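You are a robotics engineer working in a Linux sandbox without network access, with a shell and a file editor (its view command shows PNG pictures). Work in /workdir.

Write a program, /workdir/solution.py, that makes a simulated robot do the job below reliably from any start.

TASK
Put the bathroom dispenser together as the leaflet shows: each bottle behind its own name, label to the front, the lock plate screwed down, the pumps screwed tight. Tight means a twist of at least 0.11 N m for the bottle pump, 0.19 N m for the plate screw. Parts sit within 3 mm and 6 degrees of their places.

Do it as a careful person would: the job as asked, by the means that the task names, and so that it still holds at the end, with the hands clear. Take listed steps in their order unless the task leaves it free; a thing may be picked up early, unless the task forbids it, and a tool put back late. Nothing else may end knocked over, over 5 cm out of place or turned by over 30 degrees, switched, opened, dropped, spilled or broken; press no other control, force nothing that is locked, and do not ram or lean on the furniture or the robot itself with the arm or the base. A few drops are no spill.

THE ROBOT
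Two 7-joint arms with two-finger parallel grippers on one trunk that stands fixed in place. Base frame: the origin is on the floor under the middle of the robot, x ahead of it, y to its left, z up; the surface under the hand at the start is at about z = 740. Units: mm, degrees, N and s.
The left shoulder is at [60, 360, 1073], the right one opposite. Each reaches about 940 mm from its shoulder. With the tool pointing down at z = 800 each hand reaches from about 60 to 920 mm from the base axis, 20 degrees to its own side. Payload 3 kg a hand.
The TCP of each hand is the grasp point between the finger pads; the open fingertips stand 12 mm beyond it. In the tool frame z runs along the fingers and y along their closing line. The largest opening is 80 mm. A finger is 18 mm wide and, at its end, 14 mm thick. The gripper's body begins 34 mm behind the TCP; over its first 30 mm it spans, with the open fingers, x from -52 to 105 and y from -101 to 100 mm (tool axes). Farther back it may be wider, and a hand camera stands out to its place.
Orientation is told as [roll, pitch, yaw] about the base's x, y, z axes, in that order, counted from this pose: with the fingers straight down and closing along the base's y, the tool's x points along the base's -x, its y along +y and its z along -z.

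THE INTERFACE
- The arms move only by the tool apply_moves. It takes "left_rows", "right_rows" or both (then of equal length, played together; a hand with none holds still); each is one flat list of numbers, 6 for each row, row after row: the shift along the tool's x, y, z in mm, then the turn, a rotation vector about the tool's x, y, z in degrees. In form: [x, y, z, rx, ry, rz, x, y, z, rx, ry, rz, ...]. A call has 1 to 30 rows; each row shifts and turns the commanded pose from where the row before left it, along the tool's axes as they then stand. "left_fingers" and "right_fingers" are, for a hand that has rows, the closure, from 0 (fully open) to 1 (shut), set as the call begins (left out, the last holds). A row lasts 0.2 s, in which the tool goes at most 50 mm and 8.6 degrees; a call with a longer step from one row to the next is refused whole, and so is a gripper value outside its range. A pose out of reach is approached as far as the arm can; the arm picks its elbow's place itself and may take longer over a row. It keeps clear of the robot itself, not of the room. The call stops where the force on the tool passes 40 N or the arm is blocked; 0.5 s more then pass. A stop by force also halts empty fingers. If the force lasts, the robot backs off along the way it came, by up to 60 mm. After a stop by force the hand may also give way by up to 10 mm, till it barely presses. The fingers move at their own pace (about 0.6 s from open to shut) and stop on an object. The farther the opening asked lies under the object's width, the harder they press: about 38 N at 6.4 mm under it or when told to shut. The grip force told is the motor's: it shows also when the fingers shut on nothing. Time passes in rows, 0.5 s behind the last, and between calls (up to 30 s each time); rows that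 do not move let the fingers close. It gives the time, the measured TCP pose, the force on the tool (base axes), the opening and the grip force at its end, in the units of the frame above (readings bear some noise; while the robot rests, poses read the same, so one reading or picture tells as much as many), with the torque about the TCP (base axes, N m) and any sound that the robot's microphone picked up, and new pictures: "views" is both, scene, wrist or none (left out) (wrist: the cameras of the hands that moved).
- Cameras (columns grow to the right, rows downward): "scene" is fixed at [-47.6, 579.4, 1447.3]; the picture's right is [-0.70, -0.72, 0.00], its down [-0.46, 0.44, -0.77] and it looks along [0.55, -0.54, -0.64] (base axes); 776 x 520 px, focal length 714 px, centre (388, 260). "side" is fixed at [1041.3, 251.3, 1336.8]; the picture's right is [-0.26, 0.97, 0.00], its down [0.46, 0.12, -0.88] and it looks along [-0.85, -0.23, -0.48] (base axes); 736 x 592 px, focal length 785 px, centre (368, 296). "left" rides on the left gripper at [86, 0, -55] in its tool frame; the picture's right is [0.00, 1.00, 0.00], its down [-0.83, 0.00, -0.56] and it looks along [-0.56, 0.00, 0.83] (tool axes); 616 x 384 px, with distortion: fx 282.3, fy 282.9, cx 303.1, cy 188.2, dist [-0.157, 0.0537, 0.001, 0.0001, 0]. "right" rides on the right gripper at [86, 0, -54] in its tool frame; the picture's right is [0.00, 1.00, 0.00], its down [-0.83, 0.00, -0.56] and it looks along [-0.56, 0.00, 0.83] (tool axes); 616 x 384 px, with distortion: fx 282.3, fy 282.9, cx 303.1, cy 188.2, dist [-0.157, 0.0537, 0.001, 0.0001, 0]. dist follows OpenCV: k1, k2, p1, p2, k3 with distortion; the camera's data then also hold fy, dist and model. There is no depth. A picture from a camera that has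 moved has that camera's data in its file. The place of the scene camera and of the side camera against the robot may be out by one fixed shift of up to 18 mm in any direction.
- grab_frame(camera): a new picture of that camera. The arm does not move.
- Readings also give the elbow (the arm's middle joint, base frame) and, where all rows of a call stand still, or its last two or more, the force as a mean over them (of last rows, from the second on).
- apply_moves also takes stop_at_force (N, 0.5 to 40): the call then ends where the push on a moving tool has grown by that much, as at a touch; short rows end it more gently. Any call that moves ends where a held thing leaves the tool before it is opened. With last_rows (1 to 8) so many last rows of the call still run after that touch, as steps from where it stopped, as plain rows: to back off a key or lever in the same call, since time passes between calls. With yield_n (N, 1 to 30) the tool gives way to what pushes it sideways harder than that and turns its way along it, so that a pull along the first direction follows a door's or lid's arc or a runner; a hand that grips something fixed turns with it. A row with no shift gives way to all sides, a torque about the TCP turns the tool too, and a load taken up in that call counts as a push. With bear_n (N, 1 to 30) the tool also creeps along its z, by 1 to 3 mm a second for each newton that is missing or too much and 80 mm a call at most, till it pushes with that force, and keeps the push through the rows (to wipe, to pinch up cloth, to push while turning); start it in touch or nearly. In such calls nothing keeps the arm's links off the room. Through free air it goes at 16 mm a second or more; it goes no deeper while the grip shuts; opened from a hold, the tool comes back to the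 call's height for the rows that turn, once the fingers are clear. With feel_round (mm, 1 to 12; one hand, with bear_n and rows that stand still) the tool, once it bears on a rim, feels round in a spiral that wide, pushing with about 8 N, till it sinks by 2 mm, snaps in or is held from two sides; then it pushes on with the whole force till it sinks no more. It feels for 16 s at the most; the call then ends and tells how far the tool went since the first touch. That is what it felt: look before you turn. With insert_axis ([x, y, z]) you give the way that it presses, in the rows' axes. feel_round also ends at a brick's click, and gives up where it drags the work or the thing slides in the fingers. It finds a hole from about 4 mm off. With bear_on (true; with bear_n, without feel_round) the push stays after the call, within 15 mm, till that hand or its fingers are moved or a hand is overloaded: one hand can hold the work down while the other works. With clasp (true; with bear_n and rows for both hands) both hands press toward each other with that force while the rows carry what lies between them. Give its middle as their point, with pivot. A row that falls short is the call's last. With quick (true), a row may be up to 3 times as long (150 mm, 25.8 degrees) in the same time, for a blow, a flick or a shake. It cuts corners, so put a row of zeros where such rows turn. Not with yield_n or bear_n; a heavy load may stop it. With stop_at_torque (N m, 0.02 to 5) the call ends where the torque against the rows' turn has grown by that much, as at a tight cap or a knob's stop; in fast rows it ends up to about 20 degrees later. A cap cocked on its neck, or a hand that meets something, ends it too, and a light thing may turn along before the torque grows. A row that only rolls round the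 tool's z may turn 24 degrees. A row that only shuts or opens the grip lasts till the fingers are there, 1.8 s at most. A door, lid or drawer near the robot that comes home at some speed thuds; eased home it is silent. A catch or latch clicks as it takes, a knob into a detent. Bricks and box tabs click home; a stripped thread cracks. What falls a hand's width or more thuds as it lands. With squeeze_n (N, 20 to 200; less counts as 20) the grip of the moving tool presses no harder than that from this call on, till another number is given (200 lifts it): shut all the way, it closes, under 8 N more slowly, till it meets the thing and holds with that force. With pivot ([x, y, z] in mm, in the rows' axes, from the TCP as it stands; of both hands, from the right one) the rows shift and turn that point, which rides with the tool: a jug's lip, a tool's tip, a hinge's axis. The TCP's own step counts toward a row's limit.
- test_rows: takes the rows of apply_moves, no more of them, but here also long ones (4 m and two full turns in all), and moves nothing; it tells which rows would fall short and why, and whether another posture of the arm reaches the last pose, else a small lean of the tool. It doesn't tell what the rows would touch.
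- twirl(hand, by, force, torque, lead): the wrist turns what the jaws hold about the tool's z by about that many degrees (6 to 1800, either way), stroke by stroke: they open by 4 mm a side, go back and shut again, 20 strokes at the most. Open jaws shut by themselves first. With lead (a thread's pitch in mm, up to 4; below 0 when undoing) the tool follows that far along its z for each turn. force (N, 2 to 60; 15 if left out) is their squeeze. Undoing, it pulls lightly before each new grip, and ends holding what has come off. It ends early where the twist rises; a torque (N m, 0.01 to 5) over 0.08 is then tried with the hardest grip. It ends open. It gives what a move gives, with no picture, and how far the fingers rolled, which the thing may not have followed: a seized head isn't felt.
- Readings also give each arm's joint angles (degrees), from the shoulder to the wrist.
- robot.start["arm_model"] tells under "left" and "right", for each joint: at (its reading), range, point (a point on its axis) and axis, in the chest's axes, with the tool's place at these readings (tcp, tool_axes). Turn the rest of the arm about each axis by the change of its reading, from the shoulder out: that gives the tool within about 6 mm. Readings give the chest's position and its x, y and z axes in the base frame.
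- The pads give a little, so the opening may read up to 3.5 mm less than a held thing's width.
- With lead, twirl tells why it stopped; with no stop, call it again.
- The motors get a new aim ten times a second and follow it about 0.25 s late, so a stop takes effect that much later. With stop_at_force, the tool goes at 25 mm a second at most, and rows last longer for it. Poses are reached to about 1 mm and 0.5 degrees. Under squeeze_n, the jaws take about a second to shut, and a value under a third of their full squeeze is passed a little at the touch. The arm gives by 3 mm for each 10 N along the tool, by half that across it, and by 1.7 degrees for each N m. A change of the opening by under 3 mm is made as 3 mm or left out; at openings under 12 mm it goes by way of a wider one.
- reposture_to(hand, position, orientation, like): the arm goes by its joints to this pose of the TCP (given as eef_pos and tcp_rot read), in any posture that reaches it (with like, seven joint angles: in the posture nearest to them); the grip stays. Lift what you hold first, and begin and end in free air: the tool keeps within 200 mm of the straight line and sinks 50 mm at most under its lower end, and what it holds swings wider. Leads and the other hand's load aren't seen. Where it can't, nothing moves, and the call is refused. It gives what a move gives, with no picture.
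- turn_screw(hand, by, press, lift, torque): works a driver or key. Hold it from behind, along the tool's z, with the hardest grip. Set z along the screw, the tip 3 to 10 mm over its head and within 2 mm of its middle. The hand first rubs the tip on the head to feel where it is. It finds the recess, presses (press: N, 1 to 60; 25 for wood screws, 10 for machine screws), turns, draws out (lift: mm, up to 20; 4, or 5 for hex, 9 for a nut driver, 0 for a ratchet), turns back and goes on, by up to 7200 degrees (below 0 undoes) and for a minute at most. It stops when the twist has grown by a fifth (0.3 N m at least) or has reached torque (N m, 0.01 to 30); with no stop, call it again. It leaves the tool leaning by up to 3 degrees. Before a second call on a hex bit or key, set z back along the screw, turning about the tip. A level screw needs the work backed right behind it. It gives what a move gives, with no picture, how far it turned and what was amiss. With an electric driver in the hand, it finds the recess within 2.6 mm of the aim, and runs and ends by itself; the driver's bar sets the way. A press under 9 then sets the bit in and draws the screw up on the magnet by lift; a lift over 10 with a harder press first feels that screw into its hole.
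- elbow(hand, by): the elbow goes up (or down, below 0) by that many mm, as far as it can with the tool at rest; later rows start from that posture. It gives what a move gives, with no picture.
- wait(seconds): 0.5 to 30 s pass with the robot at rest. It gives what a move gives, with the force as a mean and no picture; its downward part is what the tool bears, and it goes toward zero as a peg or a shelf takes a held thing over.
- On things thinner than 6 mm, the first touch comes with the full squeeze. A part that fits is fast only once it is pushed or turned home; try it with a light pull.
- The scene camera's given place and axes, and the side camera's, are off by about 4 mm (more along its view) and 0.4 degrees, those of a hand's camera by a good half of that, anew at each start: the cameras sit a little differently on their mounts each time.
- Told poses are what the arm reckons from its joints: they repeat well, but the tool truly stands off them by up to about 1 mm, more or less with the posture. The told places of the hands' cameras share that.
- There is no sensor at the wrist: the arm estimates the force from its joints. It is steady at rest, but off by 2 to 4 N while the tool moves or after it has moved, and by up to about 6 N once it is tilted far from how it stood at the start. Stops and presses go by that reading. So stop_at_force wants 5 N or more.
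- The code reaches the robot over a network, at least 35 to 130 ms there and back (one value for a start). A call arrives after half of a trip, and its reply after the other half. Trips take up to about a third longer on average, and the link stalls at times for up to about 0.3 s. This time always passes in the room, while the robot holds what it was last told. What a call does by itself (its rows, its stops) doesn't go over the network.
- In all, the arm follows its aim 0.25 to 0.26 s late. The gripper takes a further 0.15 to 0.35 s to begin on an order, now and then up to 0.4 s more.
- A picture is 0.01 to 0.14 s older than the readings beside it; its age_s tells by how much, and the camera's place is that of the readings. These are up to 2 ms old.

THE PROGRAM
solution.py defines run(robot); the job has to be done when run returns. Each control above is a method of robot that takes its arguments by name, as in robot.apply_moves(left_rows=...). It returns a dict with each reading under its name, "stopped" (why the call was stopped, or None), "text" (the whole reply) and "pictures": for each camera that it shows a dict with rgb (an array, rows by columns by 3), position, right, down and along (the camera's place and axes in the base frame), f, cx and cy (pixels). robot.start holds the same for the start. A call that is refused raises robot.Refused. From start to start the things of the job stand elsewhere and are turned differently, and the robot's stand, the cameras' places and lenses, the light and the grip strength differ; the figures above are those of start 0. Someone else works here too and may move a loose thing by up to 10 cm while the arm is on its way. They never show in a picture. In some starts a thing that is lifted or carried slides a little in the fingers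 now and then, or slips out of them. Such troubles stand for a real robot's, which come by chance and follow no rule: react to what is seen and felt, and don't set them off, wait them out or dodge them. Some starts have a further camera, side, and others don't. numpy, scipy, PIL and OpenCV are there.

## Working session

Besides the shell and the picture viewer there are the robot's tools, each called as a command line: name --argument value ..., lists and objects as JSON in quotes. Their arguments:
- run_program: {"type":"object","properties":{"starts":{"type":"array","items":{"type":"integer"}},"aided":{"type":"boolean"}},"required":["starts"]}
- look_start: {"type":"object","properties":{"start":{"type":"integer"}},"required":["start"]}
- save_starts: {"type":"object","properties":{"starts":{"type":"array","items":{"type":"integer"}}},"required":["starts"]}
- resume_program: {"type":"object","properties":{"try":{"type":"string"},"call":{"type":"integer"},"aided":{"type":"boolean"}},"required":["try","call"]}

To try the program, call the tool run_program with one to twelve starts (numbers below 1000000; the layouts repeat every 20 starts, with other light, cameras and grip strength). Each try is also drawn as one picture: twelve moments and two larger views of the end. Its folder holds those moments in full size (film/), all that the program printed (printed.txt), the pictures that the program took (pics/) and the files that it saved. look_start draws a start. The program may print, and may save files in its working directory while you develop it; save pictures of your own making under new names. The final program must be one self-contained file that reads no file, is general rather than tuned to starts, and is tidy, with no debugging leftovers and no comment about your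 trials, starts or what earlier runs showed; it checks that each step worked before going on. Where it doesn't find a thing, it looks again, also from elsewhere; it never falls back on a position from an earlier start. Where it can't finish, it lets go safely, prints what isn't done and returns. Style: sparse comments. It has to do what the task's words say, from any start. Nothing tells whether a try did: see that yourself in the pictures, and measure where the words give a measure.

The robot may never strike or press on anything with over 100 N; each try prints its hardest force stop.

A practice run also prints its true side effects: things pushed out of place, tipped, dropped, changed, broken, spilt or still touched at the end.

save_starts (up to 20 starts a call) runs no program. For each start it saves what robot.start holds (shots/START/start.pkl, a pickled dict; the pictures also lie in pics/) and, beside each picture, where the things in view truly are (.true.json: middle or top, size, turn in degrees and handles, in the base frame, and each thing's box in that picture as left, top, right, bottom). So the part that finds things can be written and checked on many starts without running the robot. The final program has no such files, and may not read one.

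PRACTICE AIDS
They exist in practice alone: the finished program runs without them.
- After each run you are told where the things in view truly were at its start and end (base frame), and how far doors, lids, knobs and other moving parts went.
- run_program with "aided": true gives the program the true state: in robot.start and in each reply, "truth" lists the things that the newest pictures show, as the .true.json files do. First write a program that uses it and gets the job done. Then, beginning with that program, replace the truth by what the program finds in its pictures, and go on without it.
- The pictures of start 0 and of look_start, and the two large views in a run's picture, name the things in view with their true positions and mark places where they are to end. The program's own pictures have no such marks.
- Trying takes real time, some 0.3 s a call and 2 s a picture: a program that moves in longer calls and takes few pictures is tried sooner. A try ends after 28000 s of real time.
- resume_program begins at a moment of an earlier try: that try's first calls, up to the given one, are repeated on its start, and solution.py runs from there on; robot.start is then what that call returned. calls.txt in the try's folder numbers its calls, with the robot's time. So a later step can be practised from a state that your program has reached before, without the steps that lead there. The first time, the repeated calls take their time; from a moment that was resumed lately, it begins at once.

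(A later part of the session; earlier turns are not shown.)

```bash
cd /workdir; wc -l dev/src/*.py; cat dev/mk.sh; cat dev/e14.py; cat dev/ru.sh; cat dev/res.sh
```

```text
   108 dev/src/a_head.py
   230 dev/src/b_arm.py
   360 dev/src/c_shapes.py
   372 dev/src/d_vision.py
   184 dev/src/dbg.py
   596 dev/src/e_hands.py
   250 dev/src/f_finder.py
   802 dev/src/g_job.py
     9 dev/src/h_run.py
  2911 total
#!/bin/bash
# builds solution.py: sources, then the given extra files
cd /workdir; cat dev/src/[a-z]_*.py "$@" > solution.py; python3 -m py_compile solution.py && wc -l solution.py
UNTIL = None
def run(robot):
    job = make_job(robot)
    if UNTIL:
        pend = Job.pending
        Job.pending = lambda self: itertools.takewhile(lambda e: not e[0].startswith(UNTIL), pend(self))
    job.assemble()
    left = [name for name, _ in job.pending()]
    if left: print("Not done:", left[0], len(left)); job.give_up()
#!/bin/bash
# ru.sh RUN CALL "until" [python line]
cd /workdir; (cat dev/e14.py; echo "UNTIL = '$3' or None"; echo "$4") > /tmp/x.py; dev/res.sh $1 $2 /tmp/x.py
#!/bin/bash
# res.sh RUN CALL [extra.py]: builds solution.py to resume from a checkpoint
cd /workdir; echo "STATE = '$(base64 -w0 runs/$1/state$(printf %03d $2).pkl)'" > /tmp/state.py; dev/mk.sh dev/src/dbg.py /tmp/state.py ${3:-dev/e14.py}
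```

```bash
cd /workdir; cat dev/src/g_job.py
```

```text
# ---------------------------------------------------------------- moving things

APPROACH = 130.0
STEEP, FLAT_HAND = 58.0, 105.0
Plan = namedtuple("Plan", "cost hand grasp")


def anything(hand, grasp):
    return 0.0


def turned(seat):
    """A seat for a round thing, at all yaws."""
    return [Thing(None, compose(seat.local, upright((0, 0, 0), yaw)), carrier=seat.carrier) for yaw in range(0, 360, 30)]


def room_at(spot, cloud, enough):
    return np.linalg.norm((cloud - spot)[:, :2], axis=1).min(initial=enough)


def room_between(given, taken):
    """The gap between two hands while a thing passes from one grasp to the other."""
    shapes = [Thing(gripper(round(opening)), backed(given.pose, back))
              for opening, back in ((given.width, 0), (given.opening, 0), (given.opening, 40))]
    obstacles = Obstacles(shapes)
    return min(obstacles.clearance(gripper(taken.opening), backed(taken.pose, back)) for back in (0, 30, 60))


class Mover(Finder):
    """Chooses hands and grasps, and takes things up. A purpose tells what it costs to go on with a hand and a grasp."""

    def to_seats(self, thing, seats, tilt=None, only=None):
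        """With a tilt, rough grasps will do too, as long as the hand ends up leaning no more than that."""
        obstacles = self.scene.obstacles(thing)

        def purpose(hand, grasp):
            if only not in (None, hand) or grasp.rough and not tilt:
                return np.inf
            poses = [raised(compose(seat.pose, grasp.pose), 4 * grasp.rough) for seat in seats]
            poses = [pose for pose in poses if -pose[1][2, 2] > np.cos(np.radians(tilt or 90))]
            awkward = [4 * ramp(R[2, 2], -0.5, 0) for _, R in poses]
            return (hand.ease(poses, [grasp] * len(poses), obstacles) + awkward).min(initial=np.inf)

        return purpose

    def to_hands(self, wanted):
        def purpose(hand, grasp):
            gap = max((room_between(grasp, end) for end in wanted.get(hand.other, ())), default=0)
            return 3 * ramp(-gap, -12, -4) if gap > 4 else np.inf

        return purpose

    def plan(self, thing, purpose, start=None, grasps=None):
        """The easiest hand and grasp for a purpose, or None."""
        ghost, obstacles = Thing(thing.model, start or thing.pose), self.scene.obstacles(thing)
        grasps = [grasp for grasp in grasps or self.scene.grasps(ghost) if -grip_on(ghost, grasp)[1][2, 2] > 0.5]
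        tools, itself, best = [grip_on(ghost, grasp) for grasp in grasps], Obstacles([ghost]), Plan(np.inf, None, None)
        for hand in self.hands:
            if not hand.load:
                costs = hand.ease(tools, grasps, obstacles) + [grasp.cost for grasp in grasps]
                for i in np.argsort(costs):
                    if costs[i] < best.cost and itself.clearance(gripper(grasps[i].opening), tools[i]) > 1:
                        best = min(best, Plan(costs[i] + purpose(hand, grasps[i]), hand, grasps[i]), key=lambda plan: plan.cost)
        return best if best.hand else None

    def take(self, thing, plan):
        if not plan:
            for hand in self.hands:
                hand.misses.clear()
            raise Trouble(f"no hand can get at the {thing.name}")
        plan.hand.other.park()
        plan.hand.pick(thing, plan.grasp)
        return plan.hand

    def free_spots(self, thing, lying):
        """Groups of seats on open parts of the board, the nearest and roomiest first."""
        model, obstacles = thing.model, self.scene.obstacles(thing)
        tall = obstacles.cloud[obstacles.cloud[:, 2] > self.scene.floor + 45]
        stances = [(tilt, height) for tilt, height, _ in model.stances
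                   if (tilt[2, 2] < 0.7) == lying and abs(height + (model.corners @ tilt[2]).min()) < 3]
        if lying:
            stances = [(spin(swing_between(Z, tilt[:, 2])) @ spin(Z * -thing.roll), height) for tilt, height in stances[:1]]
        pitch, overhang = 45, 0
        if model is PLATE:
            stances, pitch, overhang = [(LEVEL, REST_HEIGHT)], 30, 40
        spots = carry(self.board.pose, lattice(range(-90, 91, pitch), range(-270, 271, pitch), 0))
        for spot in sorted(spots, key=lambda spot: norm((spot - thing.middle)[:2]) - 8 * room_at(spot, tall, 120)):
            turns = [(spin(Z * yaw) @ self.board.R @ tilt, height) for yaw in range(0, 360, 45) for tilt, height in stances]
            seats = [Thing(model, (at_height(spot - R @ model.middle, self.scene.floor + height), R)) for R, height in turns]
            seats = [seat for seat in seats if self.scene.on_board(seat.corners, overhang).all()
                     and obstacles.clearance(model, raised(seat.pose, 10)) > 8]
            if seats:
                yield seats

    def open_spot(self, elbow_room=0):
        """A point of bare board near its middle, and this far from tall things."""
        cloud = self.scene.obstacles().cloud
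        tall = cloud[cloud[:, 2] > self.scene.floor + 45]
        spots = carry(self.board.pose, lattice(np.linspace(-60, 90, 6), np.arange(-240, 241, 30), 0))
        return min(spots, key=lambda spot: norm(spot - self.board.p) - 8 * room_at(spot, cloud, 70) - 8 * room_at(spot, tall, elbow_room))

    def set_down(self, hand, seats):
        thing, seat = hand.load, hand.easiest(seats)
        if seat.carrier:
            return hand.put_in(seat, 15 - thing.model.corners[:, 2].min(), 4)
        hand.other.park()
        hand.bring(raised(hand.holding_at(seat.pose), 25))
        if hand.lower(seat.pose) > 8 and not seat.lies:
            raise Trouble(f"the {thing.name} does not come to stand on the board")
        hand.leave(None)
        thing.pose, thing.found = seat.pose, not seat.lies
        hand.withdraw(min(80, hand.width + 18))

    def put_aside(self, hand):
        """Leaves a hand's load where it is safe."""
        thing = hand.load
        holes = [turned(seat) for seat in self.seats(thing) if thing in self.pumps + self.screws and self.is_free(seat, thing)]
        for stops in itertools.chain(holes, self.free_spots(thing, False), self.free_spots(thing, True)):
            if np.isfinite(self.to_seats(thing, stops, FLAT_HAND if stops[0].carrier else STEEP)(hand, hand.hold)):
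                return self.set_down(hand, stops)
        raise Trouble(f"there is no room to put the {thing.name} down")

    def stand_up(self, thing, stops, tilt):
        self.set_down(self.fetch(thing, self.to_seats(thing, stops, tilt)), stops)
        self.find(thing)

    def rough_grasps(self, thing):
        """The most promising ways to get hold of a thing at all."""
        grasps = self.scene.grasps(thing) + list(self.scene.snatches(thing) if thing.tipped else thing.model.makeshifts)
        obstacles, tools = self.scene.obstacles(thing), [grip_on(thing, grasp) for grasp in grasps]
        costs = np.min([hand.ease(tools, grasps, obstacles) for hand in self.hands], axis=0) + [grasp.cost for grasp in grasps]
        grasps = [grasps[i] for i in np.argsort(costs)[:50] if np.isfinite(costs[i])]
        return [self.scene.centred(thing, grasp, obstacles) if grasp.start else grasp for grasp in grasps]

    def shift(self, thing, purpose):
        """Moves a thing to where it can be taken up for a purpose."""
        grasps, options = self.rough_grasps(thing), []
        for stops in itertools.islice(self.free_spots(thing, thing.tipped), 14 if grasps else 0):
            for stop in stops:
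                onward = self.plan(thing, purpose, stop.pose)
                if onward:
                    options.append((onward.cost + norm(stop.p - thing.p) / 300, stop))
        best = None
        for cost, stop in sorted(options, key=lambda option: option[0]):
            plan = (not best or cost < best[0] - 2) and self.plan(thing, self.to_seats(thing, [stop], STEEP), grasps=grasps)
            if plan and (not best or cost + plan.cost < best[0]):
                best = cost + plan.cost, plan, stop
        if best:
            self.set_down(self.take(thing, best[1]), [best[2]])
            self.find(thing)

    def pushers(self, thing, way):
        """The costs of pushing a thing this way with the shut fingers, and the poses from which they start."""
        itself, ahead, ground = Obstacles([thing]), unit(way), thing.corners[:, 2].min()
        levels = (0.8,) if thing in self.screws else (2, REST_HEIGHT + 3)
        for turn, lean, level, aside in itertools.product(SIDES, (0, 20, -20, 40, -40, 52, -52), levels, (0, -6, 6)):
            p, R = fingertips_at(at_height(thing.middle + aside * np.cross(Z, ahead), ground + level), pointing(heading(way) + turn, lean))
            backs = (back for back in range(0, 200, 4) if itself.clearance(gripper(0), (p - back * ahead, R)) > 3)
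            back = next(backs, 0)
            if back:
                yield abs(lean) / 20 + level / 10 + abs(aside) / 5, (p - back * ahead, R)

    def haul(self, plate):
        """Drags the plate lengthwise toward the open, left part of the board. Returns whether that could be done."""
        obstacles, ahead = self.scene.obstacles(plate), unit(at_height(plate.R[:, 1] * np.sign(plate.R[1, 1]), 0))

        def way_with(grasp):
            p, R = grip_on(plate, grasp)
            for way in np.outer(range(5, 206, 5), ahead):
                if (obstacles.clearance(gripper(grasp.opening), (p + way + 3 * Z, R)) < 3
                        or obstacles.clearance(PLATE, (plate.p + way + 18 * Z, plate.R)) < -2
                        or not self.scene.on_board((plate.middle + way + 100 * ahead)[None])):
                    break
            return way - 5 * ahead

        def purpose(hand, grasp):
            (p, R), way = grip_on(plate, grasp), way_with(grasp)
            return 20 - norm(way) / 10 + hand.ease([(p + way + 3 * Z, R)], [grasp], obstacles)[0] if norm(way) > 9 else np.inf

        plan = self.plan(plate, purpose, grasps=PLATE_GRIPS)
        if plan:
            goal = plate.p + way_with(plan.grasp) + 3 * Z, plate.R
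            hand = self.take(plate, plan)
            hand.sink(hand.holding_at(goal), 15)
            hand.leave(None)
            hand.withdraw(plan.grasp.opening)
            self.find(plate)
        return bool(plan)

    def sweep(self, thing, purpose, grasps=None):
        """Pushes a hemmed-in thing along the board to where there is more room."""
        if thing is self.plate and self.haul(thing):
            return
        scene, obstacles, shut = self.scene, self.scene.obstacles(thing), Grasp(None, 0, 0)
        tall = obstacles.cloud[obstacles.cloud[:, 2] > scene.floor + 45]
        least = min(0, obstacles.clearance(thing.model, raised(thing.pose, 2)) - 1.5)
        lengthwise = unit(at_height(thing.R[:, 2] + 1e-6, 0))
        options = []
        for ahead in (lengthwise, -lengthwise, *ring(0 * Z, 1, 16) @ self.holder.R.T):
            for length in range(10, 251, 10):
                end = Thing(thing.model, raised((thing.p + length * ahead, thing.R), 2))
                gap = obstacles.clearance(thing.model, end.pose)
                if gap < least or scene.on_board(end.corners, -8).mean() < scene.on_board(thing.corners, -8).mean():
                    break
                if length in (30, 60, 100, 160, 250):
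                    stuck = not self.plan(thing, purpose, (thing.p + length * ahead, thing.R), grasps)
                    options.append((length / 60 - room_at(end.middle, tall, 120) / 20 - gap / 10 + 7 * stuck, length * ahead))
        best = np.inf, None, None, None
        for base, way in sorted(options, key=lambda option: option[0]):
            pushers = [(cost, (p, R)) for cost, (p, R) in (self.pushers(thing, way) if base < best[0] - 2 else ())
                       if all(obstacles.clearance(gripper(0), (p + share * way, R)) > 1.5 for share in np.linspace(0, 1, 9))]
            for hand in (hand for hand in self.hands if pushers and not hand.load):
                costs = base + vec(*(cost for cost, _ in pushers))
                for share in (0, 1):
                    costs += hand.ease([(p + share * way, R) for _, (p, R) in pushers], [shut] * len(pushers), obstacles) / 2
                best = min(best, (costs.min(), hand, pushers[costs.argmin()][1], way), key=lambda entry: entry[0])
        if best[1]:
            best[1].push(thing, *best[2:])
            self.find(thing)

    def shed(self, hand):
        """Lets a screw that sits anyhow in the fingers down on an open part of the board."""
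        screw, spot = hand.load, self.open_spot(170)
        tools = [(spot + Z * FINGERTIP, pointing(yaw)) for yaw in range(0, 360, 30)]
        tool = tools[np.argmin(hand.ease([raised(tool, 1) for tool in tools], [Grasp(None, 30, 0)] * len(tools), self.scene.obstacles()))]
        hand.other.park()
        hand.bring(raised(tool, 22))
        hand.sink(raised(tool, 1), 8, 1.5)
        hand.leave(None)
        screw.pose, screw.found = upright(spot), False
        hand.withdraw(30)

    def gather(self, screw, _):
        """Gets a hemmed-in screw out into the open."""
        if not self.plan(screw, anything, grasps=self.scene.pinches(screw)):
            self.sweep(screw, anything, self.scene.pinches(screw))
        self.shed(self.take(screw, self.plan(screw, anything, grasps=self.scene.pinches(screw))))
        self.find(screw)

    def fetch(self, thing, purpose):
        """Takes a thing up for a purpose, first moving it to a better place if need be."""
        if thing.held:
            if np.isfinite(purpose(thing.carrier, thing.carrier.hold)):
                return thing.carrier
            self.put_aside(thing.carrier)
            self.find(thing)
        plan = self.plan(thing, purpose)
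        for help_out in (self.gather,) if thing in self.screws else (self.shift, self.sweep):
            if not plan:
                help_out(thing, purpose)
                plan = self.plan(thing, purpose)
        return self.take(thing, plan)

    def meeting(self, thing, grips):
        """The cost and the pose of the best place over the board for two hands to hold a thing by these grips."""
        scene, obstacles = self.scene, self.scene.obstacles(thing)
        axes = [grips[hand][1][:, 2] for hand in self.hands]
        middle = np.mean([grips[hand][0] for hand in self.hands], axis=0)
        level = Rotation.align_vectors([(0, 1, -1), (0, -1, -1)], axes)[0].as_matrix()
        poses, costs = [], []
        for x, y, yaw, lean in itertools.product((-75, -45, 0), (-60, 0, 60), (0, 25, -25), (0, 15, -15)):
            R = spin(Z * yaw) @ spin(X * lean) @ level
            p = vec(self.board.p[0] + x, y, 0) - R @ middle
            parts = [Thing(thing.model, (p, R))] + [Thing(gripper(60), compose((p, R), grip)) for grip in grips.values()]
            lowest = min(part.corners[:, 2].min() for part in parts)
            for height in (25, 70, 120, scene.ceiling - scene.floor + 10):
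                poses.append((p + Z * (scene.floor + height - lowest), R))
                costs.append((carry(poses[-1], thing.model.middle)[2] - scene.floor) / 10 + 3 * (x < -60))
< truncated lines 271-499 >
...].pose[0][2], hand.aim[1]), SCREW_PITCH * STROKE / 360
        lowest = self.plate.at(0, 0, PLATE_THICKNESS)[2] + FINGERTIP + TOUCH_OFFSET + 0.6
        hand.settle((p + Z * 12, R))
        if hand.sink((at_height(p, max(p[2], lowest)), R)):
            raise Trouble("the fingers met something on their way to the screw")
        for turn in (90, -90) * 2 * leaning:
            hand.grip(0, 20)
            hand.grip(20)
            hand.roll(turn)
        for z in np.maximum(lowest, p[2] - np.arange(0, travel, lead)):
            hand.settle((at_height(p, z), R), tolerance=0.6)
            if hand.grip(0, 20) < 6:
                break
            hand.play([[0, 0, min(1.5, z - lowest), 0, 0, 0]])
            hand.roll(STROKE)
            hand.grip(20)
            hand.play([[0, 0, -3, 0, 0, 0]])
            hand.roll(-STROKE)
        hand.grip(20)
        hand.go((p + Z * 15, R), step=8.0)

    def run_down(self, y, rest):
        """Turns a screw in till its head is felt to be no more than this far above the plate."""
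        screw = self.screw_in[y]
        hand = self.looker(screw.p)
        hand.reach((screw.p + Z * 30, pointing(self.stroke_start(hand, screw))), 20)
        proud = self.feel_head(hand, screw, y)
        for _ in range(4):
            if rest + 1.3 < proud < 10:
                leaning = int(proud > SCREW_LOOSE - SCREW_HEAD + 1.6)
                if not leaning:
                    self.locate_head(hand, screw)
                self.twiddle(hand, screw, 0.5 if leaning else proud - rest, leaning)
                proud = self.feel_head(hand, screw, y)
        if not -2.5 < proud <= rest + 1.3:
            del self.screw_in[y]
            screw.found, screw.phantoms = False, [self.plate.at(0, y, PLATE_THICKNESS)] * bool(proud < 0)
            raise Trouble("the screw does not go down its thread")
        self.proud[screw] = rest

    def driving_room(self, hand, screw):
        start = self.stroke_start(hand, screw)
        return hand.room([(screw.p + Z * 220, pointing(start - turn)) for turn in np.linspace(0, STROKE, 4)]).min()

    def take_driver(self, screw):
        """Brings the screwdriver end-on into a hand that can turn the screw."""
        rooms = {hand: min(self.driving_room(hand, screw) for screw in self.screws if screw not in self.done) for hand in self.hands}
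        users = [hand for hand in self.hands if rooms[hand] > 10] or [max(self.hands, key=lambda h: self.driving_room(h, screw))]
        if self.driver.held and (self.driver.carrier.other if self.driver.crosswise else self.driver.carrier) not in users:
            self.return_driver()
        if not self.driver.held:
            self.find(self.driver)
            self.driver_home = self.driver_home or Thing(DRIVER, self.driver.pose)
            self.fetch(self.driver, self.to_hands(dict.fromkeys(users, DRIVER.grasps)))
        if self.driver.crosswise:
            self.hand_over(self.driver, DRIVER.grasps)
        return self.driver.carrier

    def driver_is_home(self):
        driver, home = self.driver, self.driver_home
        self.find(driver)
        return not driver.held and norm(driver.middle - home.middle) < 20 and driver.R[:, 2] @ home.R[:, 2] > 0.98

    def return_driver(self):
        driver, homeward = self.driver, self.to_seats(self.driver, [self.driver_home], STEEP)
        if driver.held and not driver.crosswise:
            grasps = self.scene.grasps(self.driver_home)
            costs = [grasp.cost + min(12, homeward(driver.carrier.other, grasp)) for grasp in grasps]
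            self.hand_over(driver, [grasp._replace(cost=cost) for grasp, cost in zip(grasps, costs)])
        if not self.driver_is_home():
            self.set_down(self.fetch(driver, homeward), [self.driver_home])
            driver.found = True
            if not self.driver_is_home():
                raise Trouble("the screwdriver does not lie where it was put")
        self.driver_home = None

    @property
    def tip(self):
        """The tip of the held screwdriver, in the tool's frame."""
        return carry(self.driver.local, DRIVER_TIP)

    def shift_tip(self, tip):
        """Swings and slides the screwdriver in the fingers so that its tip is here."""
        R = spin(swing_between(self.driver.local[1][:, 2], unit(tip))) @ self.driver.local[1]
        self.driver.local = tip - R @ DRIVER_TIP, R

    def locate_bit(self, hand, tool):
        """Looks at the screwdriver's bit against the bare board."""
        hand.bring(tool)
        view = hand.view()
        self.scene.shows(self.driver, [view])
        self.shift_tip(carry(inverse(hand.pose), tip_of(self.driver.at(*DRIVER_TIP), self.driver.R[:, 2], view)))

    def gauge_bit(self, hand):
        """Touches the plate with the bit, which tells how far along the camera's ray it is."""
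        hand.press(4, 5)
        eye, tip = hand.lens.mount[0], self.tip
        deeper = self.driver.at(*DRIVER_TIP)[2] - self.plate.at(0, 0, PLATE_THICKNESS)[2]
        if abs(deeper) > 8:
            raise Trouble("the screwdriver's bit does not reach the plate where it should")
        self.shift_tip(tip + (tip - eye) * deeper / (tip - eye)[2])

    def stroke(self, hand, idle):
        """Turns the screwdriver as far as the wrist goes. Returns whether the screw holds against it."""
        start, row = hand.pose[1], [0, 0, 0, *6.2 * unit(self.tip)]
        for _ in range(3):
            rows = int((STROKE - turn_since(start, hand.pose[1], STROKE / 2)) / 6.2)
            if rows < 2 or not hand.play([row] * rows, pivot=self.tip, bear_n=9, stop_at_torque=0.35):
                break
            twists = [0]
            while len(twists) < 6:
                twists.append(hand.nudge(self.tip, bear_n=9) - idle)
                if np.mean(twists[-2:]) > SCREW_TWIST:
                    return True
        return False

    def draw_bit(self, hand):
        """Eases the twist, so that the bit comes out without lifting the holder."""
        axis = unit(self.tip)
        for _ in range(4):
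            hand.play([[0, 0, 0, *axis * -3], STILL], pivot=self.tip)
            hand.play([[*axis * -5.5, 0, 0, 0]] * 2 + [STILL] * 2)
            if hand.read("wrist_force")[2] > -5:
                break
            hand.play([[*axis * 7, 0, 0, 0]])

    def tighten_screw(self, y):
        screw = self.screw_in[y]
        hand = self.take_driver(screw)
        start = pointing(self.stroke_start(hand, screw))
        beside = 11 * start[:, 1] * np.sign(start[:, 1] @ (self.plate.p - screw.p))
        screw.pose = self.plate.seat(0, y, PLATE_THICKNESS + SCREW_HEAD).pose

        def at(point):
            R = spin(swing_between(start @ unit(self.tip), -Z)) @ start
            return point - R @ self.tip, R

        hand.other.park()
        self.locate_bit(hand, at(self.open_spot() + Z * 40))
        hand.bring(at(screw.p + beside + Z * 14))
        idle = hand.idle_torque(self.tip)
        self.locate_head(hand, screw)
        hand.settle(at(screw.p + beside + Z * 2), self.tip)
        self.gauge_bit(hand)
        for shift in (0, 0, 1.2, -1.2, 0, 0):
            hand.go(at(screw.p + beside + Z * 5))
            self.locate_head(hand, screw)
            hand.settle(at(screw.p + shift * start[:, 0] + Z * 3), self.tip, 0.25)
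            hand.press(9, 5)
            tight = self.stroke(hand, idle)
            self.draw_bit(hand)
            if tight:
                self.done.add(screw)
                return hand.go(hand.above(raised(hand.aim, 25)), step=10.0)
        raise Trouble("the screw does not get tight")

    def set_pump(self, bottle):
        """Stands a pump in a bottle. It will be tight after whole turns, so its nozzle has to point to the front now."""
        seat = bottle.seat(0, 0, BOTTLE_HEIGHT + PUMP_LOOSE, yaw=wrap(self.holder.yaw - bottle.yaw))
        pump = self.spare(self.pumps, self.pump_on, bottle.p)
        self.find(pump)
        if pump.fallen:
            self.stand_up(pump, turned(seat), FLAT_HAND)
        if not pump.held:
            self.read_nozzle(pump)
        for _ in range(3):
            self.fetch(pump, self.to_seats(pump, [seat])).put_in(seat, PUMP_TUBE - PUMP_LOOSE + 10, 3)
            pump.pose = upright(at_height(pump.p, seat.p[2]), pump.yaw)
            self.read_nozzle(pump)
            if abs(wrap(pump.yaw - self.holder.yaw)) < 3.5:
                break
        self.pump_on[bottle], self.to_turn[pump] = pump, 360 * PUMP_TURNS

    def turn_pump(self, hand, pump, angle):
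        """One clockwise stroke on the collar. Where the thread ends, it goes on a little and returns the twist felt."""
        start = min((pointing(pump.yaw + half) for half in (0, 180)),
                    key=lambda R: abs(hand.wrist_angle(pump.p, R) - hand.side * angle / 2 - hand.WRIST_MID))
        over = pump.p + Z * 50, start
        if norm(hand.aim[0] - over[0]) > 10:
            hand.reach(over, 50)
        hand.go(over, opening=50)
        hand.check(pump)
        hand.settle((pump.p + Z * 50, start))
        if hand.sink((pump.p, start), step=8.0):
            raise Trouble("the fingers met something on their way to the pump")
        if hand.grip(0, PUMP.squeeze) < 28:
            raise Trouble("the pump was not gripped well")
        hand.press(4, 3)
        stopped = hand.roll(angle, 20, bear_n=4, stop_at_torque=0.8)
        at_end = angle > 0 and (stopped or self.to_turn[pump] < 190)
        twists = [hand.nudge(bear_n=4) for _ in range(5 if at_end else 0)]
        turned = turn_since(start, hand.pose[1], angle / 2)
        self.to_turn[pump] -= turned
        pump.pose = pump.p - Z * PUMP_PITCH * turned / 360, spin(Z * -turned) @ pump.R
        hand.grip(61)
        if hand.sink((pump.p + Z * 50, hand.aim[1]), step=8.0):
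            raise Trouble("the fingers caught on the pump")
        return np.mean(twists[2:]) - hand.idle_torque() if at_end else None

    def tighten_pump(self, bottle):
        """It is tight when the wrist feels the twist and the nozzle stays behind the fingers."""
        pump = self.pump_on[bottle]
        hand = min(self.hands, key=lambda hand: norm(bottle.p - hand.shoulder) + 0.3 * norm(bottle.p - hand.aim[0]))
        hand.other.park()
        for _ in range(10):
            twist = self.turn_pump(hand, pump, np.clip(self.to_turn[pump], 20, 180))
            if twist is not None:
                lag = self.read_nozzle(pump)
                self.to_turn[pump] += lag
                pump.pose = raised(pump.pose, PUMP_PITCH * lag / 360)
                if lag > 7 and twist > PUMP_TWIST:
                    break
        else:
            raise Trouble("the pump does not get tight")
        if self.to_turn[pump] > 180 or abs(wrap(pump.yaw - self.holder.yaw)) > 5 and self.redone[bottle] < 3:
            self.redone[bottle] += 1
            for _ in range(2 * PUMP_TURNS):
                self.turn_pump(hand, pump, -180)
            del self.pump_on[bottle]
            raise Trouble("it got tight at the wrong angle")
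        self.done.add(pump)

    def pending(self):
        """The steps that are still to do, in their order. The plate is taken before the middle bottle hems it in."""
        if not self.pocket:
            yield "find the parts", self.survey
        first, middle, last = sorted(self.bottles, key=lambda bottle: self.pocket.get(bottle, 0))
        in_hand = self.plate.held and not self.plate.crosswise
        for bottle in (first, last, middle):
            if bottle is middle and not (self.plate in self.done or self.plate_can_wait or in_hand):
                yield "take the lock plate", self.take_plate
            if bottle not in self.done:
                yield f"seat the {bottle.name}", partial(self.seat_bottle, bottle)
        if self.plate not in self.done:
            yield "lay the lock plate", self.lay_plate
        posts = dict(zip(("left", "right"), POSTS))
        for side, rest in (("right", 2), ("left", 0), ("right", 0)):
            if posts[side] not in self.screw_in:
                yield f"put in the {side} screw", partial(self.start_screw, posts[side])
            if self.proud.get(self.screw_in.get(posts[side]), np.inf) > rest:
                yield f"turn in the {side} screw", partial(self.run_down, posts[side], rest)
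        for side, y in reversed(posts.items()):
            if self.screw_in.get(y) not in self.done:
                yield f"tighten the {side} screw", partial(self.tighten_screw, y)
        if self.driver_home:
            yield "put the screwdriver back", self.return_driver
        for bottle in (first, middle, last):
            if bottle not in self.pump_on:
                yield f"put a pump on the {bottle.name}", partial(self.set_pump, bottle)
            if self.pump_on.get(bottle) not in self.done:
                yield f"tighten the pump on the {bottle.name}", partial(self.tighten_pump, bottle)
        if self.holder not in self.done:
            yield "look the dispenser over", self.look_over

    def look_over(self):
        """Takes both hands well away, and looks at the work from above."""
        views = [self.overview(self.right, self.holder.p)]
        if not self.scene.shows(self.plate, views):
            raise Trouble("the dispenser is not where it was")
        self.done.add(self.holder)

    def let_go(self, hand):
        if hand.load is self.driver:
            self.return_driver()
        else:
            self.put_aside(hand)

    def recover(self, afresh):
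        """Brings both hands into free air and takes stock. To begin afresh, they put down what they were working with."""
        for hand in sorted(self.hands, key=lambda hand: bool(hand.load)):
            hand.retreat()
        for hand in self.hands:
            if hand.load:
                hand.find_load()
        if self.pocket:
            self.find(self.holder)
        for hand in self.hands:
            if afresh and hand.load and (hand.load is not self.plate or self.done.issuperset(self.bottles)):
                self.let_go(hand)

    def assemble(self):
        tries, failed = Counter(), None
        while max(tries.values(), default=0) < TRIES:
            name = "take stock"
            try:
                if failed:
                    self.recover(afresh=tries[failed] % 3 == 0)
                name, step = next(self.pending(), (None, None))
                if not step:
                    return
                step()
                failed = None
            except Exception as trouble:
                print(f"Could not {name}: {trouble}.")
                tries[name] += 1
                failed = name

    def give_up(self):
        """Puts down what the hands hold and takes them away, as far as that can be done."""
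        for action in (Hand.retreat, self.let_go, Hand.park):
            for hand in self.hands:
                if hand.load or action != self.let_go:
                    with suppress(Exception):
                        action(hand)
```

```bash
cd /workdir; sed -n 268,502p dev/src/g_job.py
```

```text
            for height in (25, 70, 120, scene.ceiling - scene.floor + 10):
                poses.append((p + Z * (scene.floor + height - lowest), R))
                costs.append((carry(poses[-1], thing.model.middle)[2] - scene.floor) / 10 + 3 * (x < -60))
        tools = [[backed(compose(pose, grips[hand]), back) for pose in poses] for hand in self.hands for back in (0, APPROACH)]
        _, rooms, knuckles = zip(*(self.hands[i // 2].postures(row) for i, row in enumerate(tools)))
        costs = np.where(np.min(rooms, axis=0) > 5, costs - np.min(rooms, axis=0).clip(0, 25), np.inf)
        for i in np.argsort(costs)[:np.isfinite(costs).sum()]:
            if (obstacles.clearance(thing.model, poses[i]) > 12
                    and all(obstacles.clearance(gripper(60), row[i]) > 20 for row in tools)
                    and all(obstacles.distance(row[i]) > WRIST_RADIUS + 20 for row in knuckles)):
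                return costs[i], poses[i]
        return np.inf, None

    def hand_over(self, thing, grasps):
        """Passes a held thing to the other hand, which takes it by one of the grasps."""
        giver, taker = thing.carrier, thing.carrier.other
        options = []
        for grasp in grasps:
            gap = room_between(giver.hold, grasp)
            cost, pose = self.meeting(thing, {giver: giver.hold.pose, taker: grasp.pose}) if gap > 3 else (np.inf, None)
            options.append((cost - min(gap, 15) + 5 * grasp.cost, grasp, pose))
        _, grasp, pose = min(options, key=lambda option: option[0])
        if not pose:
            raise Trouble(f"the {thing.name} can't be passed to the {taker.name} hand")

        def before(back):
            return backed(compose(thing.pose, grasp.pose), back)

        taker.park()
        giver.bring(giver.holding_at(pose))
        taker.reach(before(APPROACH), grasp.opening)
        for back in (60, 0):
            taker.check(thing)
            if taker.sink(before(back)):
                raise Trouble(f"the fingers met something on their way to the {thing.name}")
        taker.close_on(thing, grasp)
        giver.load = None
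        giver.grip(giver.grasp.opening)
        giver.go(backed(giver.aim, APPROACH), step=20.0)
        giver.park()
        taker.feel_load()


# ---------------------------------------------------------------- the job

TRIES = 14
STROKE = 186.5
TOUCH_OFFSET = 0.8
SCREW_TWIST, PUMP_TWIST = 0.3, 0.16


def turn_since(before, after, about):
    """How far the tool has turned clockwise, seen from above."""
    return about + wrap(swing_twist(before)[1] - swing_twist(after)[1] - about)


def seat_over(points, z):
    """The pose whose y axis runs from the last point to the first."""
    return upright(at_height(np.mean(points, axis=0), z), heading(points[0] - points[-1]) - 90)


class Job(Mover):

    def __init__(self, link):
        super().__init__(link)
        self.done, self.redone, self.driver_home = set(), Counter(), None
        self.screw_in, self.proud, self.pump_on, self.to_turn = {}, {}, {}, {}

    def seat_bottle(self, bottle):
        seat = self.holder.seat(0, self.pocket[bottle], POCKET_FLOOR)
        for thing in (self.holder, *(other for other in self.bottles if other not in self.done and other is not bottle), bottle):
            self.find(thing)
        if bottle.fallen:
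            self.stand_up(bottle, sum(itertools.islice(self.free_spots(bottle, False), 4), []), STEEP)
        if not bottle.held:
            self.read_label(bottle)
        self.fetch(bottle, self.to_seats(bottle, [seat])).put_in(seat, POCKET_RIM - POCKET_FLOOR + 18, 18)
        bottle.pose = seat.pose
        view = self.look_at_side(bottle, 0)
        if not self.scene.shows(bottle, [view]):
            raise Trouble(f"the {bottle.name} does not stand in its pocket")
        bottle.pose = seat.pose
        if self.faces(bottle, [view]).get(0, 1) < PRINTED / 2:
            self.labelled.discard(bottle)
            raise Trouble(f"the {bottle.name} does not show its label")
        self.done.add(bottle)

    def plate_seats(self):
        return [self.holder.seat(0, 0, POST_HEIGHT, yaw=yaw) for yaw in (0, 180)]

    @property
    def plate_can_wait(self):
        """Whether it lies where the middle bottle won't hem it in."""
        laid_out = self.plate.found and not self.plate.held and (self.plate.p - self.holder.p)[1] > 170
        return laid_out and not self.done.issuperset(self.bottles)

    def take_plate(self):
        """While the left hand has a bottle to seat, the right one takes the plate, or else it is laid out for later."""
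        plate, seats = self.plate, self.plate_seats()
        self.find(plate)
        purpose = self.to_seats(plate, seats, only=None if self.done.issuperset(self.bottles) else self.right)
        if not (plate.held or self.plate_can_wait or self.plan(plate, purpose)):
            self.shift(plate, self.to_seats(plate, seats))
        if not self.plate_can_wait:
            self.fetch(plate, purpose)

    def measure_tops(self):
        """Locates the holder by its posts. Returns the middles of the necks, in the holder's frame."""
        def tops():
            return ([self.holder.at(0, y, POST_HEIGHT) for y in POSTS],
                    [self.holder.at(0, y, POCKET_FLOOR + BOTTLE_HEIGHT) for y in POCKETS])

        self.find(self.holder)
        hand = self.plate.carrier.other
        hand.other.park()
        view = hand.look_at(np.vstack(tops()), self.holder, distances=(200, 240))
        hand.check(self.holder, view)
        self.holder.pose = seat_over([centre_of(POST_TOP, top, view, "post") for top in tops()[0]], self.holder.p[2])
        return carry(inverse(self.holder.pose), [centre_of(MOUTH, top, view, "neck") for top in tops()[1]])

    def lay_plate(self):
        hand, necks = self.plate.carrier, self.measure_tops()
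        seat = hand.easiest(self.plate_seats())
        over_necks = Thing(None, compose(seat_over(necks, POST_HEIGHT), (0 * Z, seat.local[1])), carrier=self.holder)
        height = necks[0][2] - POST_HEIGHT
        hand.hover(over_necks, height + 6)
        for _ in range(3):
            view = hand.view()
            hand.check(self.plate, view)
            view.moving.clear()
            guess = min(carry(self.holder.pose, necks), key=lambda neck: norm(neck - view.eye[0]))
            error = centre_of(MOUTH, guess, view, "neck") - guess
            self.holder.pose = self.holder.p + error, self.holder.R
            hand.settle(raised(hand.holding_at(over_necks.pose), height + 6), self.plate.local[0])
            if norm(error) < 1.5:
                break
        hand.lower_in(raised(over_necks.pose, height - 9), 5, np.inf)
        if not hand.sink(raised(hand.holding_at(seat.pose), 6), 15, 3.0):
            hand.settle(raised(hand.holding_at(seat.pose), 6), self.plate.local[0])
        hand.lower_in(seat.pose, 7)
        hand.leave(self.holder)
        hand.withdraw(hand.grasp.opening)
        self.plate.pose = seat.pose
        if not self.confirm(self.plate):
            raise Trouble("the lock plate does not lie on its posts")
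        self.done.add(self.plate)

    def spare(self, things, used, place):
        """The handiest of the things that are not used up."""
        def handiness(thing):
            plan = thing.found and not thing.held and self.plan(thing, anything)
            away = norm((thing.p - place)[:2])
            return not thing.held, not thing.found, away > 10, not plan, thing.fallen, away + 50 * (plan.cost if plan else 0)

        return min((thing for thing in things if thing not in used.values()), key=handiness)

    def start_screw(self, y):
        """Stands a screw in a post. One that lies is first stood up in the post that a level hand gets at."""
        screw = self.spare(self.screws, self.screw_in, self.plate.at(0, y, 0))
        self.find(screw)
        if screw.carrier is self.plate and abs(screw.local[0][1] - y) < 9:
            self.screw_in[y], self.proud[screw] = screw, np.inf
            return
        post = max(POSTS) if screw.fallen else y
        seats = turned(self.plate.seat(0, post, PLATE_THICKNESS + SCREW_LOOSE))
        hand = self.fetch(screw, self.to_seats(screw, seats, FLAT_HAND))
        seat, depth = hand.easiest(seats), SCREW_LENGTH - SCREW_LOOSE
        hand.hover(seat, depth + 7)
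        self.gauge_screw(hand, raised((seat.p + 8 * unit(at_height(self.plate.p, seat.p[2]) - seat.p), seat.R), depth))
        for look in range(4):
            hand.settle(raised(hand.holding_at(seat.pose), depth + 5), screw.local[0], 0.3)
            if look == 3 or not self.aim_screw(hand, post):
                break
        try:
            hand.lower_in(seat.pose, 1.6, 6)
        except Trouble:
            if hand.load_slid or not hand.is_caught():
                raise
        hand.leave(self.plate)
        if post == y:
            self.screw_in[y], self.proud[screw] = screw, np.inf
        hand.withdraw(hand.grasp.opening)

    def gauge_screw(self, hand, beside):
        """Touches the plate beside the hole, which tells how far the screw stands out of the fingers."""
        hand.go(raised(hand.holding_at(beside), 6))
        gap = hand.lower(beside)
        hand.load.pose = raised(hand.load.pose, -gap)
        hand.shift(Z * 5)

    def aim_screw(self, hand, y):
        """Locates the plate's hole and the held screw's recess. Returns whether the two have to be lined up anew."""
        screw, view, hole = hand.load, hand.view(), self.plate.at(0, y, PLATE_THICKNESS)
        with suppress(Trouble):
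            self.plate.pose = self.plate.p + centre_of(HOLE, hole, view, "screw hole", SURE_MATCH) - hole, self.plate.R
        view.moving.clear()
        try:
            screw.pose = centre_of(HOLE, screw.p, view, "screw's head", 0.6), screw.R
            if screw.crosswise and abs(shank_offset(screw, view)) > 1.3:
                raise Trouble("the screw sits askew in the fingers")
        except Trouble:
            self.shed(hand)
            raise
        return norm((screw.p - self.plate.at(0, y, 0))[:2]) > 0.5

    def stroke_start(self, hand, screw):
        """The yaw from which the wrist can turn a whole stroke clockwise."""
        return hand.yaw_for(screw.p, hand.WRIST_MID) + STROKE / 2

    def locate_head(self, hand, screw):
        view = hand.view()
        hand.check(self.plate, view)
        in_hole = screw.local
        if fit(screw, [view], [self.plate], vec(2, 2, 0, 0, 0, 0), reaches=(3, 2, 2)) < GOOD_MATCH:
            screw.local = in_hole

    def feel_head(self, hand, screw, y):
        """Touches the screw in a post with the shut fingers. Returns how far its head stands proud."""
        hand.check(self.plate)
        head, R = self.plate.seat(0, y, PLATE_THICKNESS + SCREW_HEAD), hand.aim[1]
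        hand.grip(0)
        hand.go((head.p + Z * (FINGERTIP + 11), R), step=10.0)
        hand.sink((head.p + Z * (FINGERTIP - 7), R), 6, 1.5)
        proud = hand.pose[0][2] - FINGERTIP - TOUCH_OFFSET - head.p[2]
        screw.pose = raised(head.pose, proud)
        hand.go((screw.p + Z * 24, R), step=10.0)
        hand.grip(20)
        return proud

    def twiddle(self, hand, screw, travel, leaning):
        """Turns a screw with the fingers, as far as takes it down by this much. One that leans is first pinched straight."""
        (p, R), lead = (screw.p + Z * SCREW.grasps[0].pose[0][2], hand.aim[1]), SCREW_PITCH * STROKE / 360
        lowest = self.plate.at(0, 0, PLATE_THICKNESS)[2] + FINGERTIP + TOUCH_OFFSET + 0.6
        hand.settle((p + Z * 12, R))
        if hand.sink((at_height(p, max(p[2], lowest)), R)):
```

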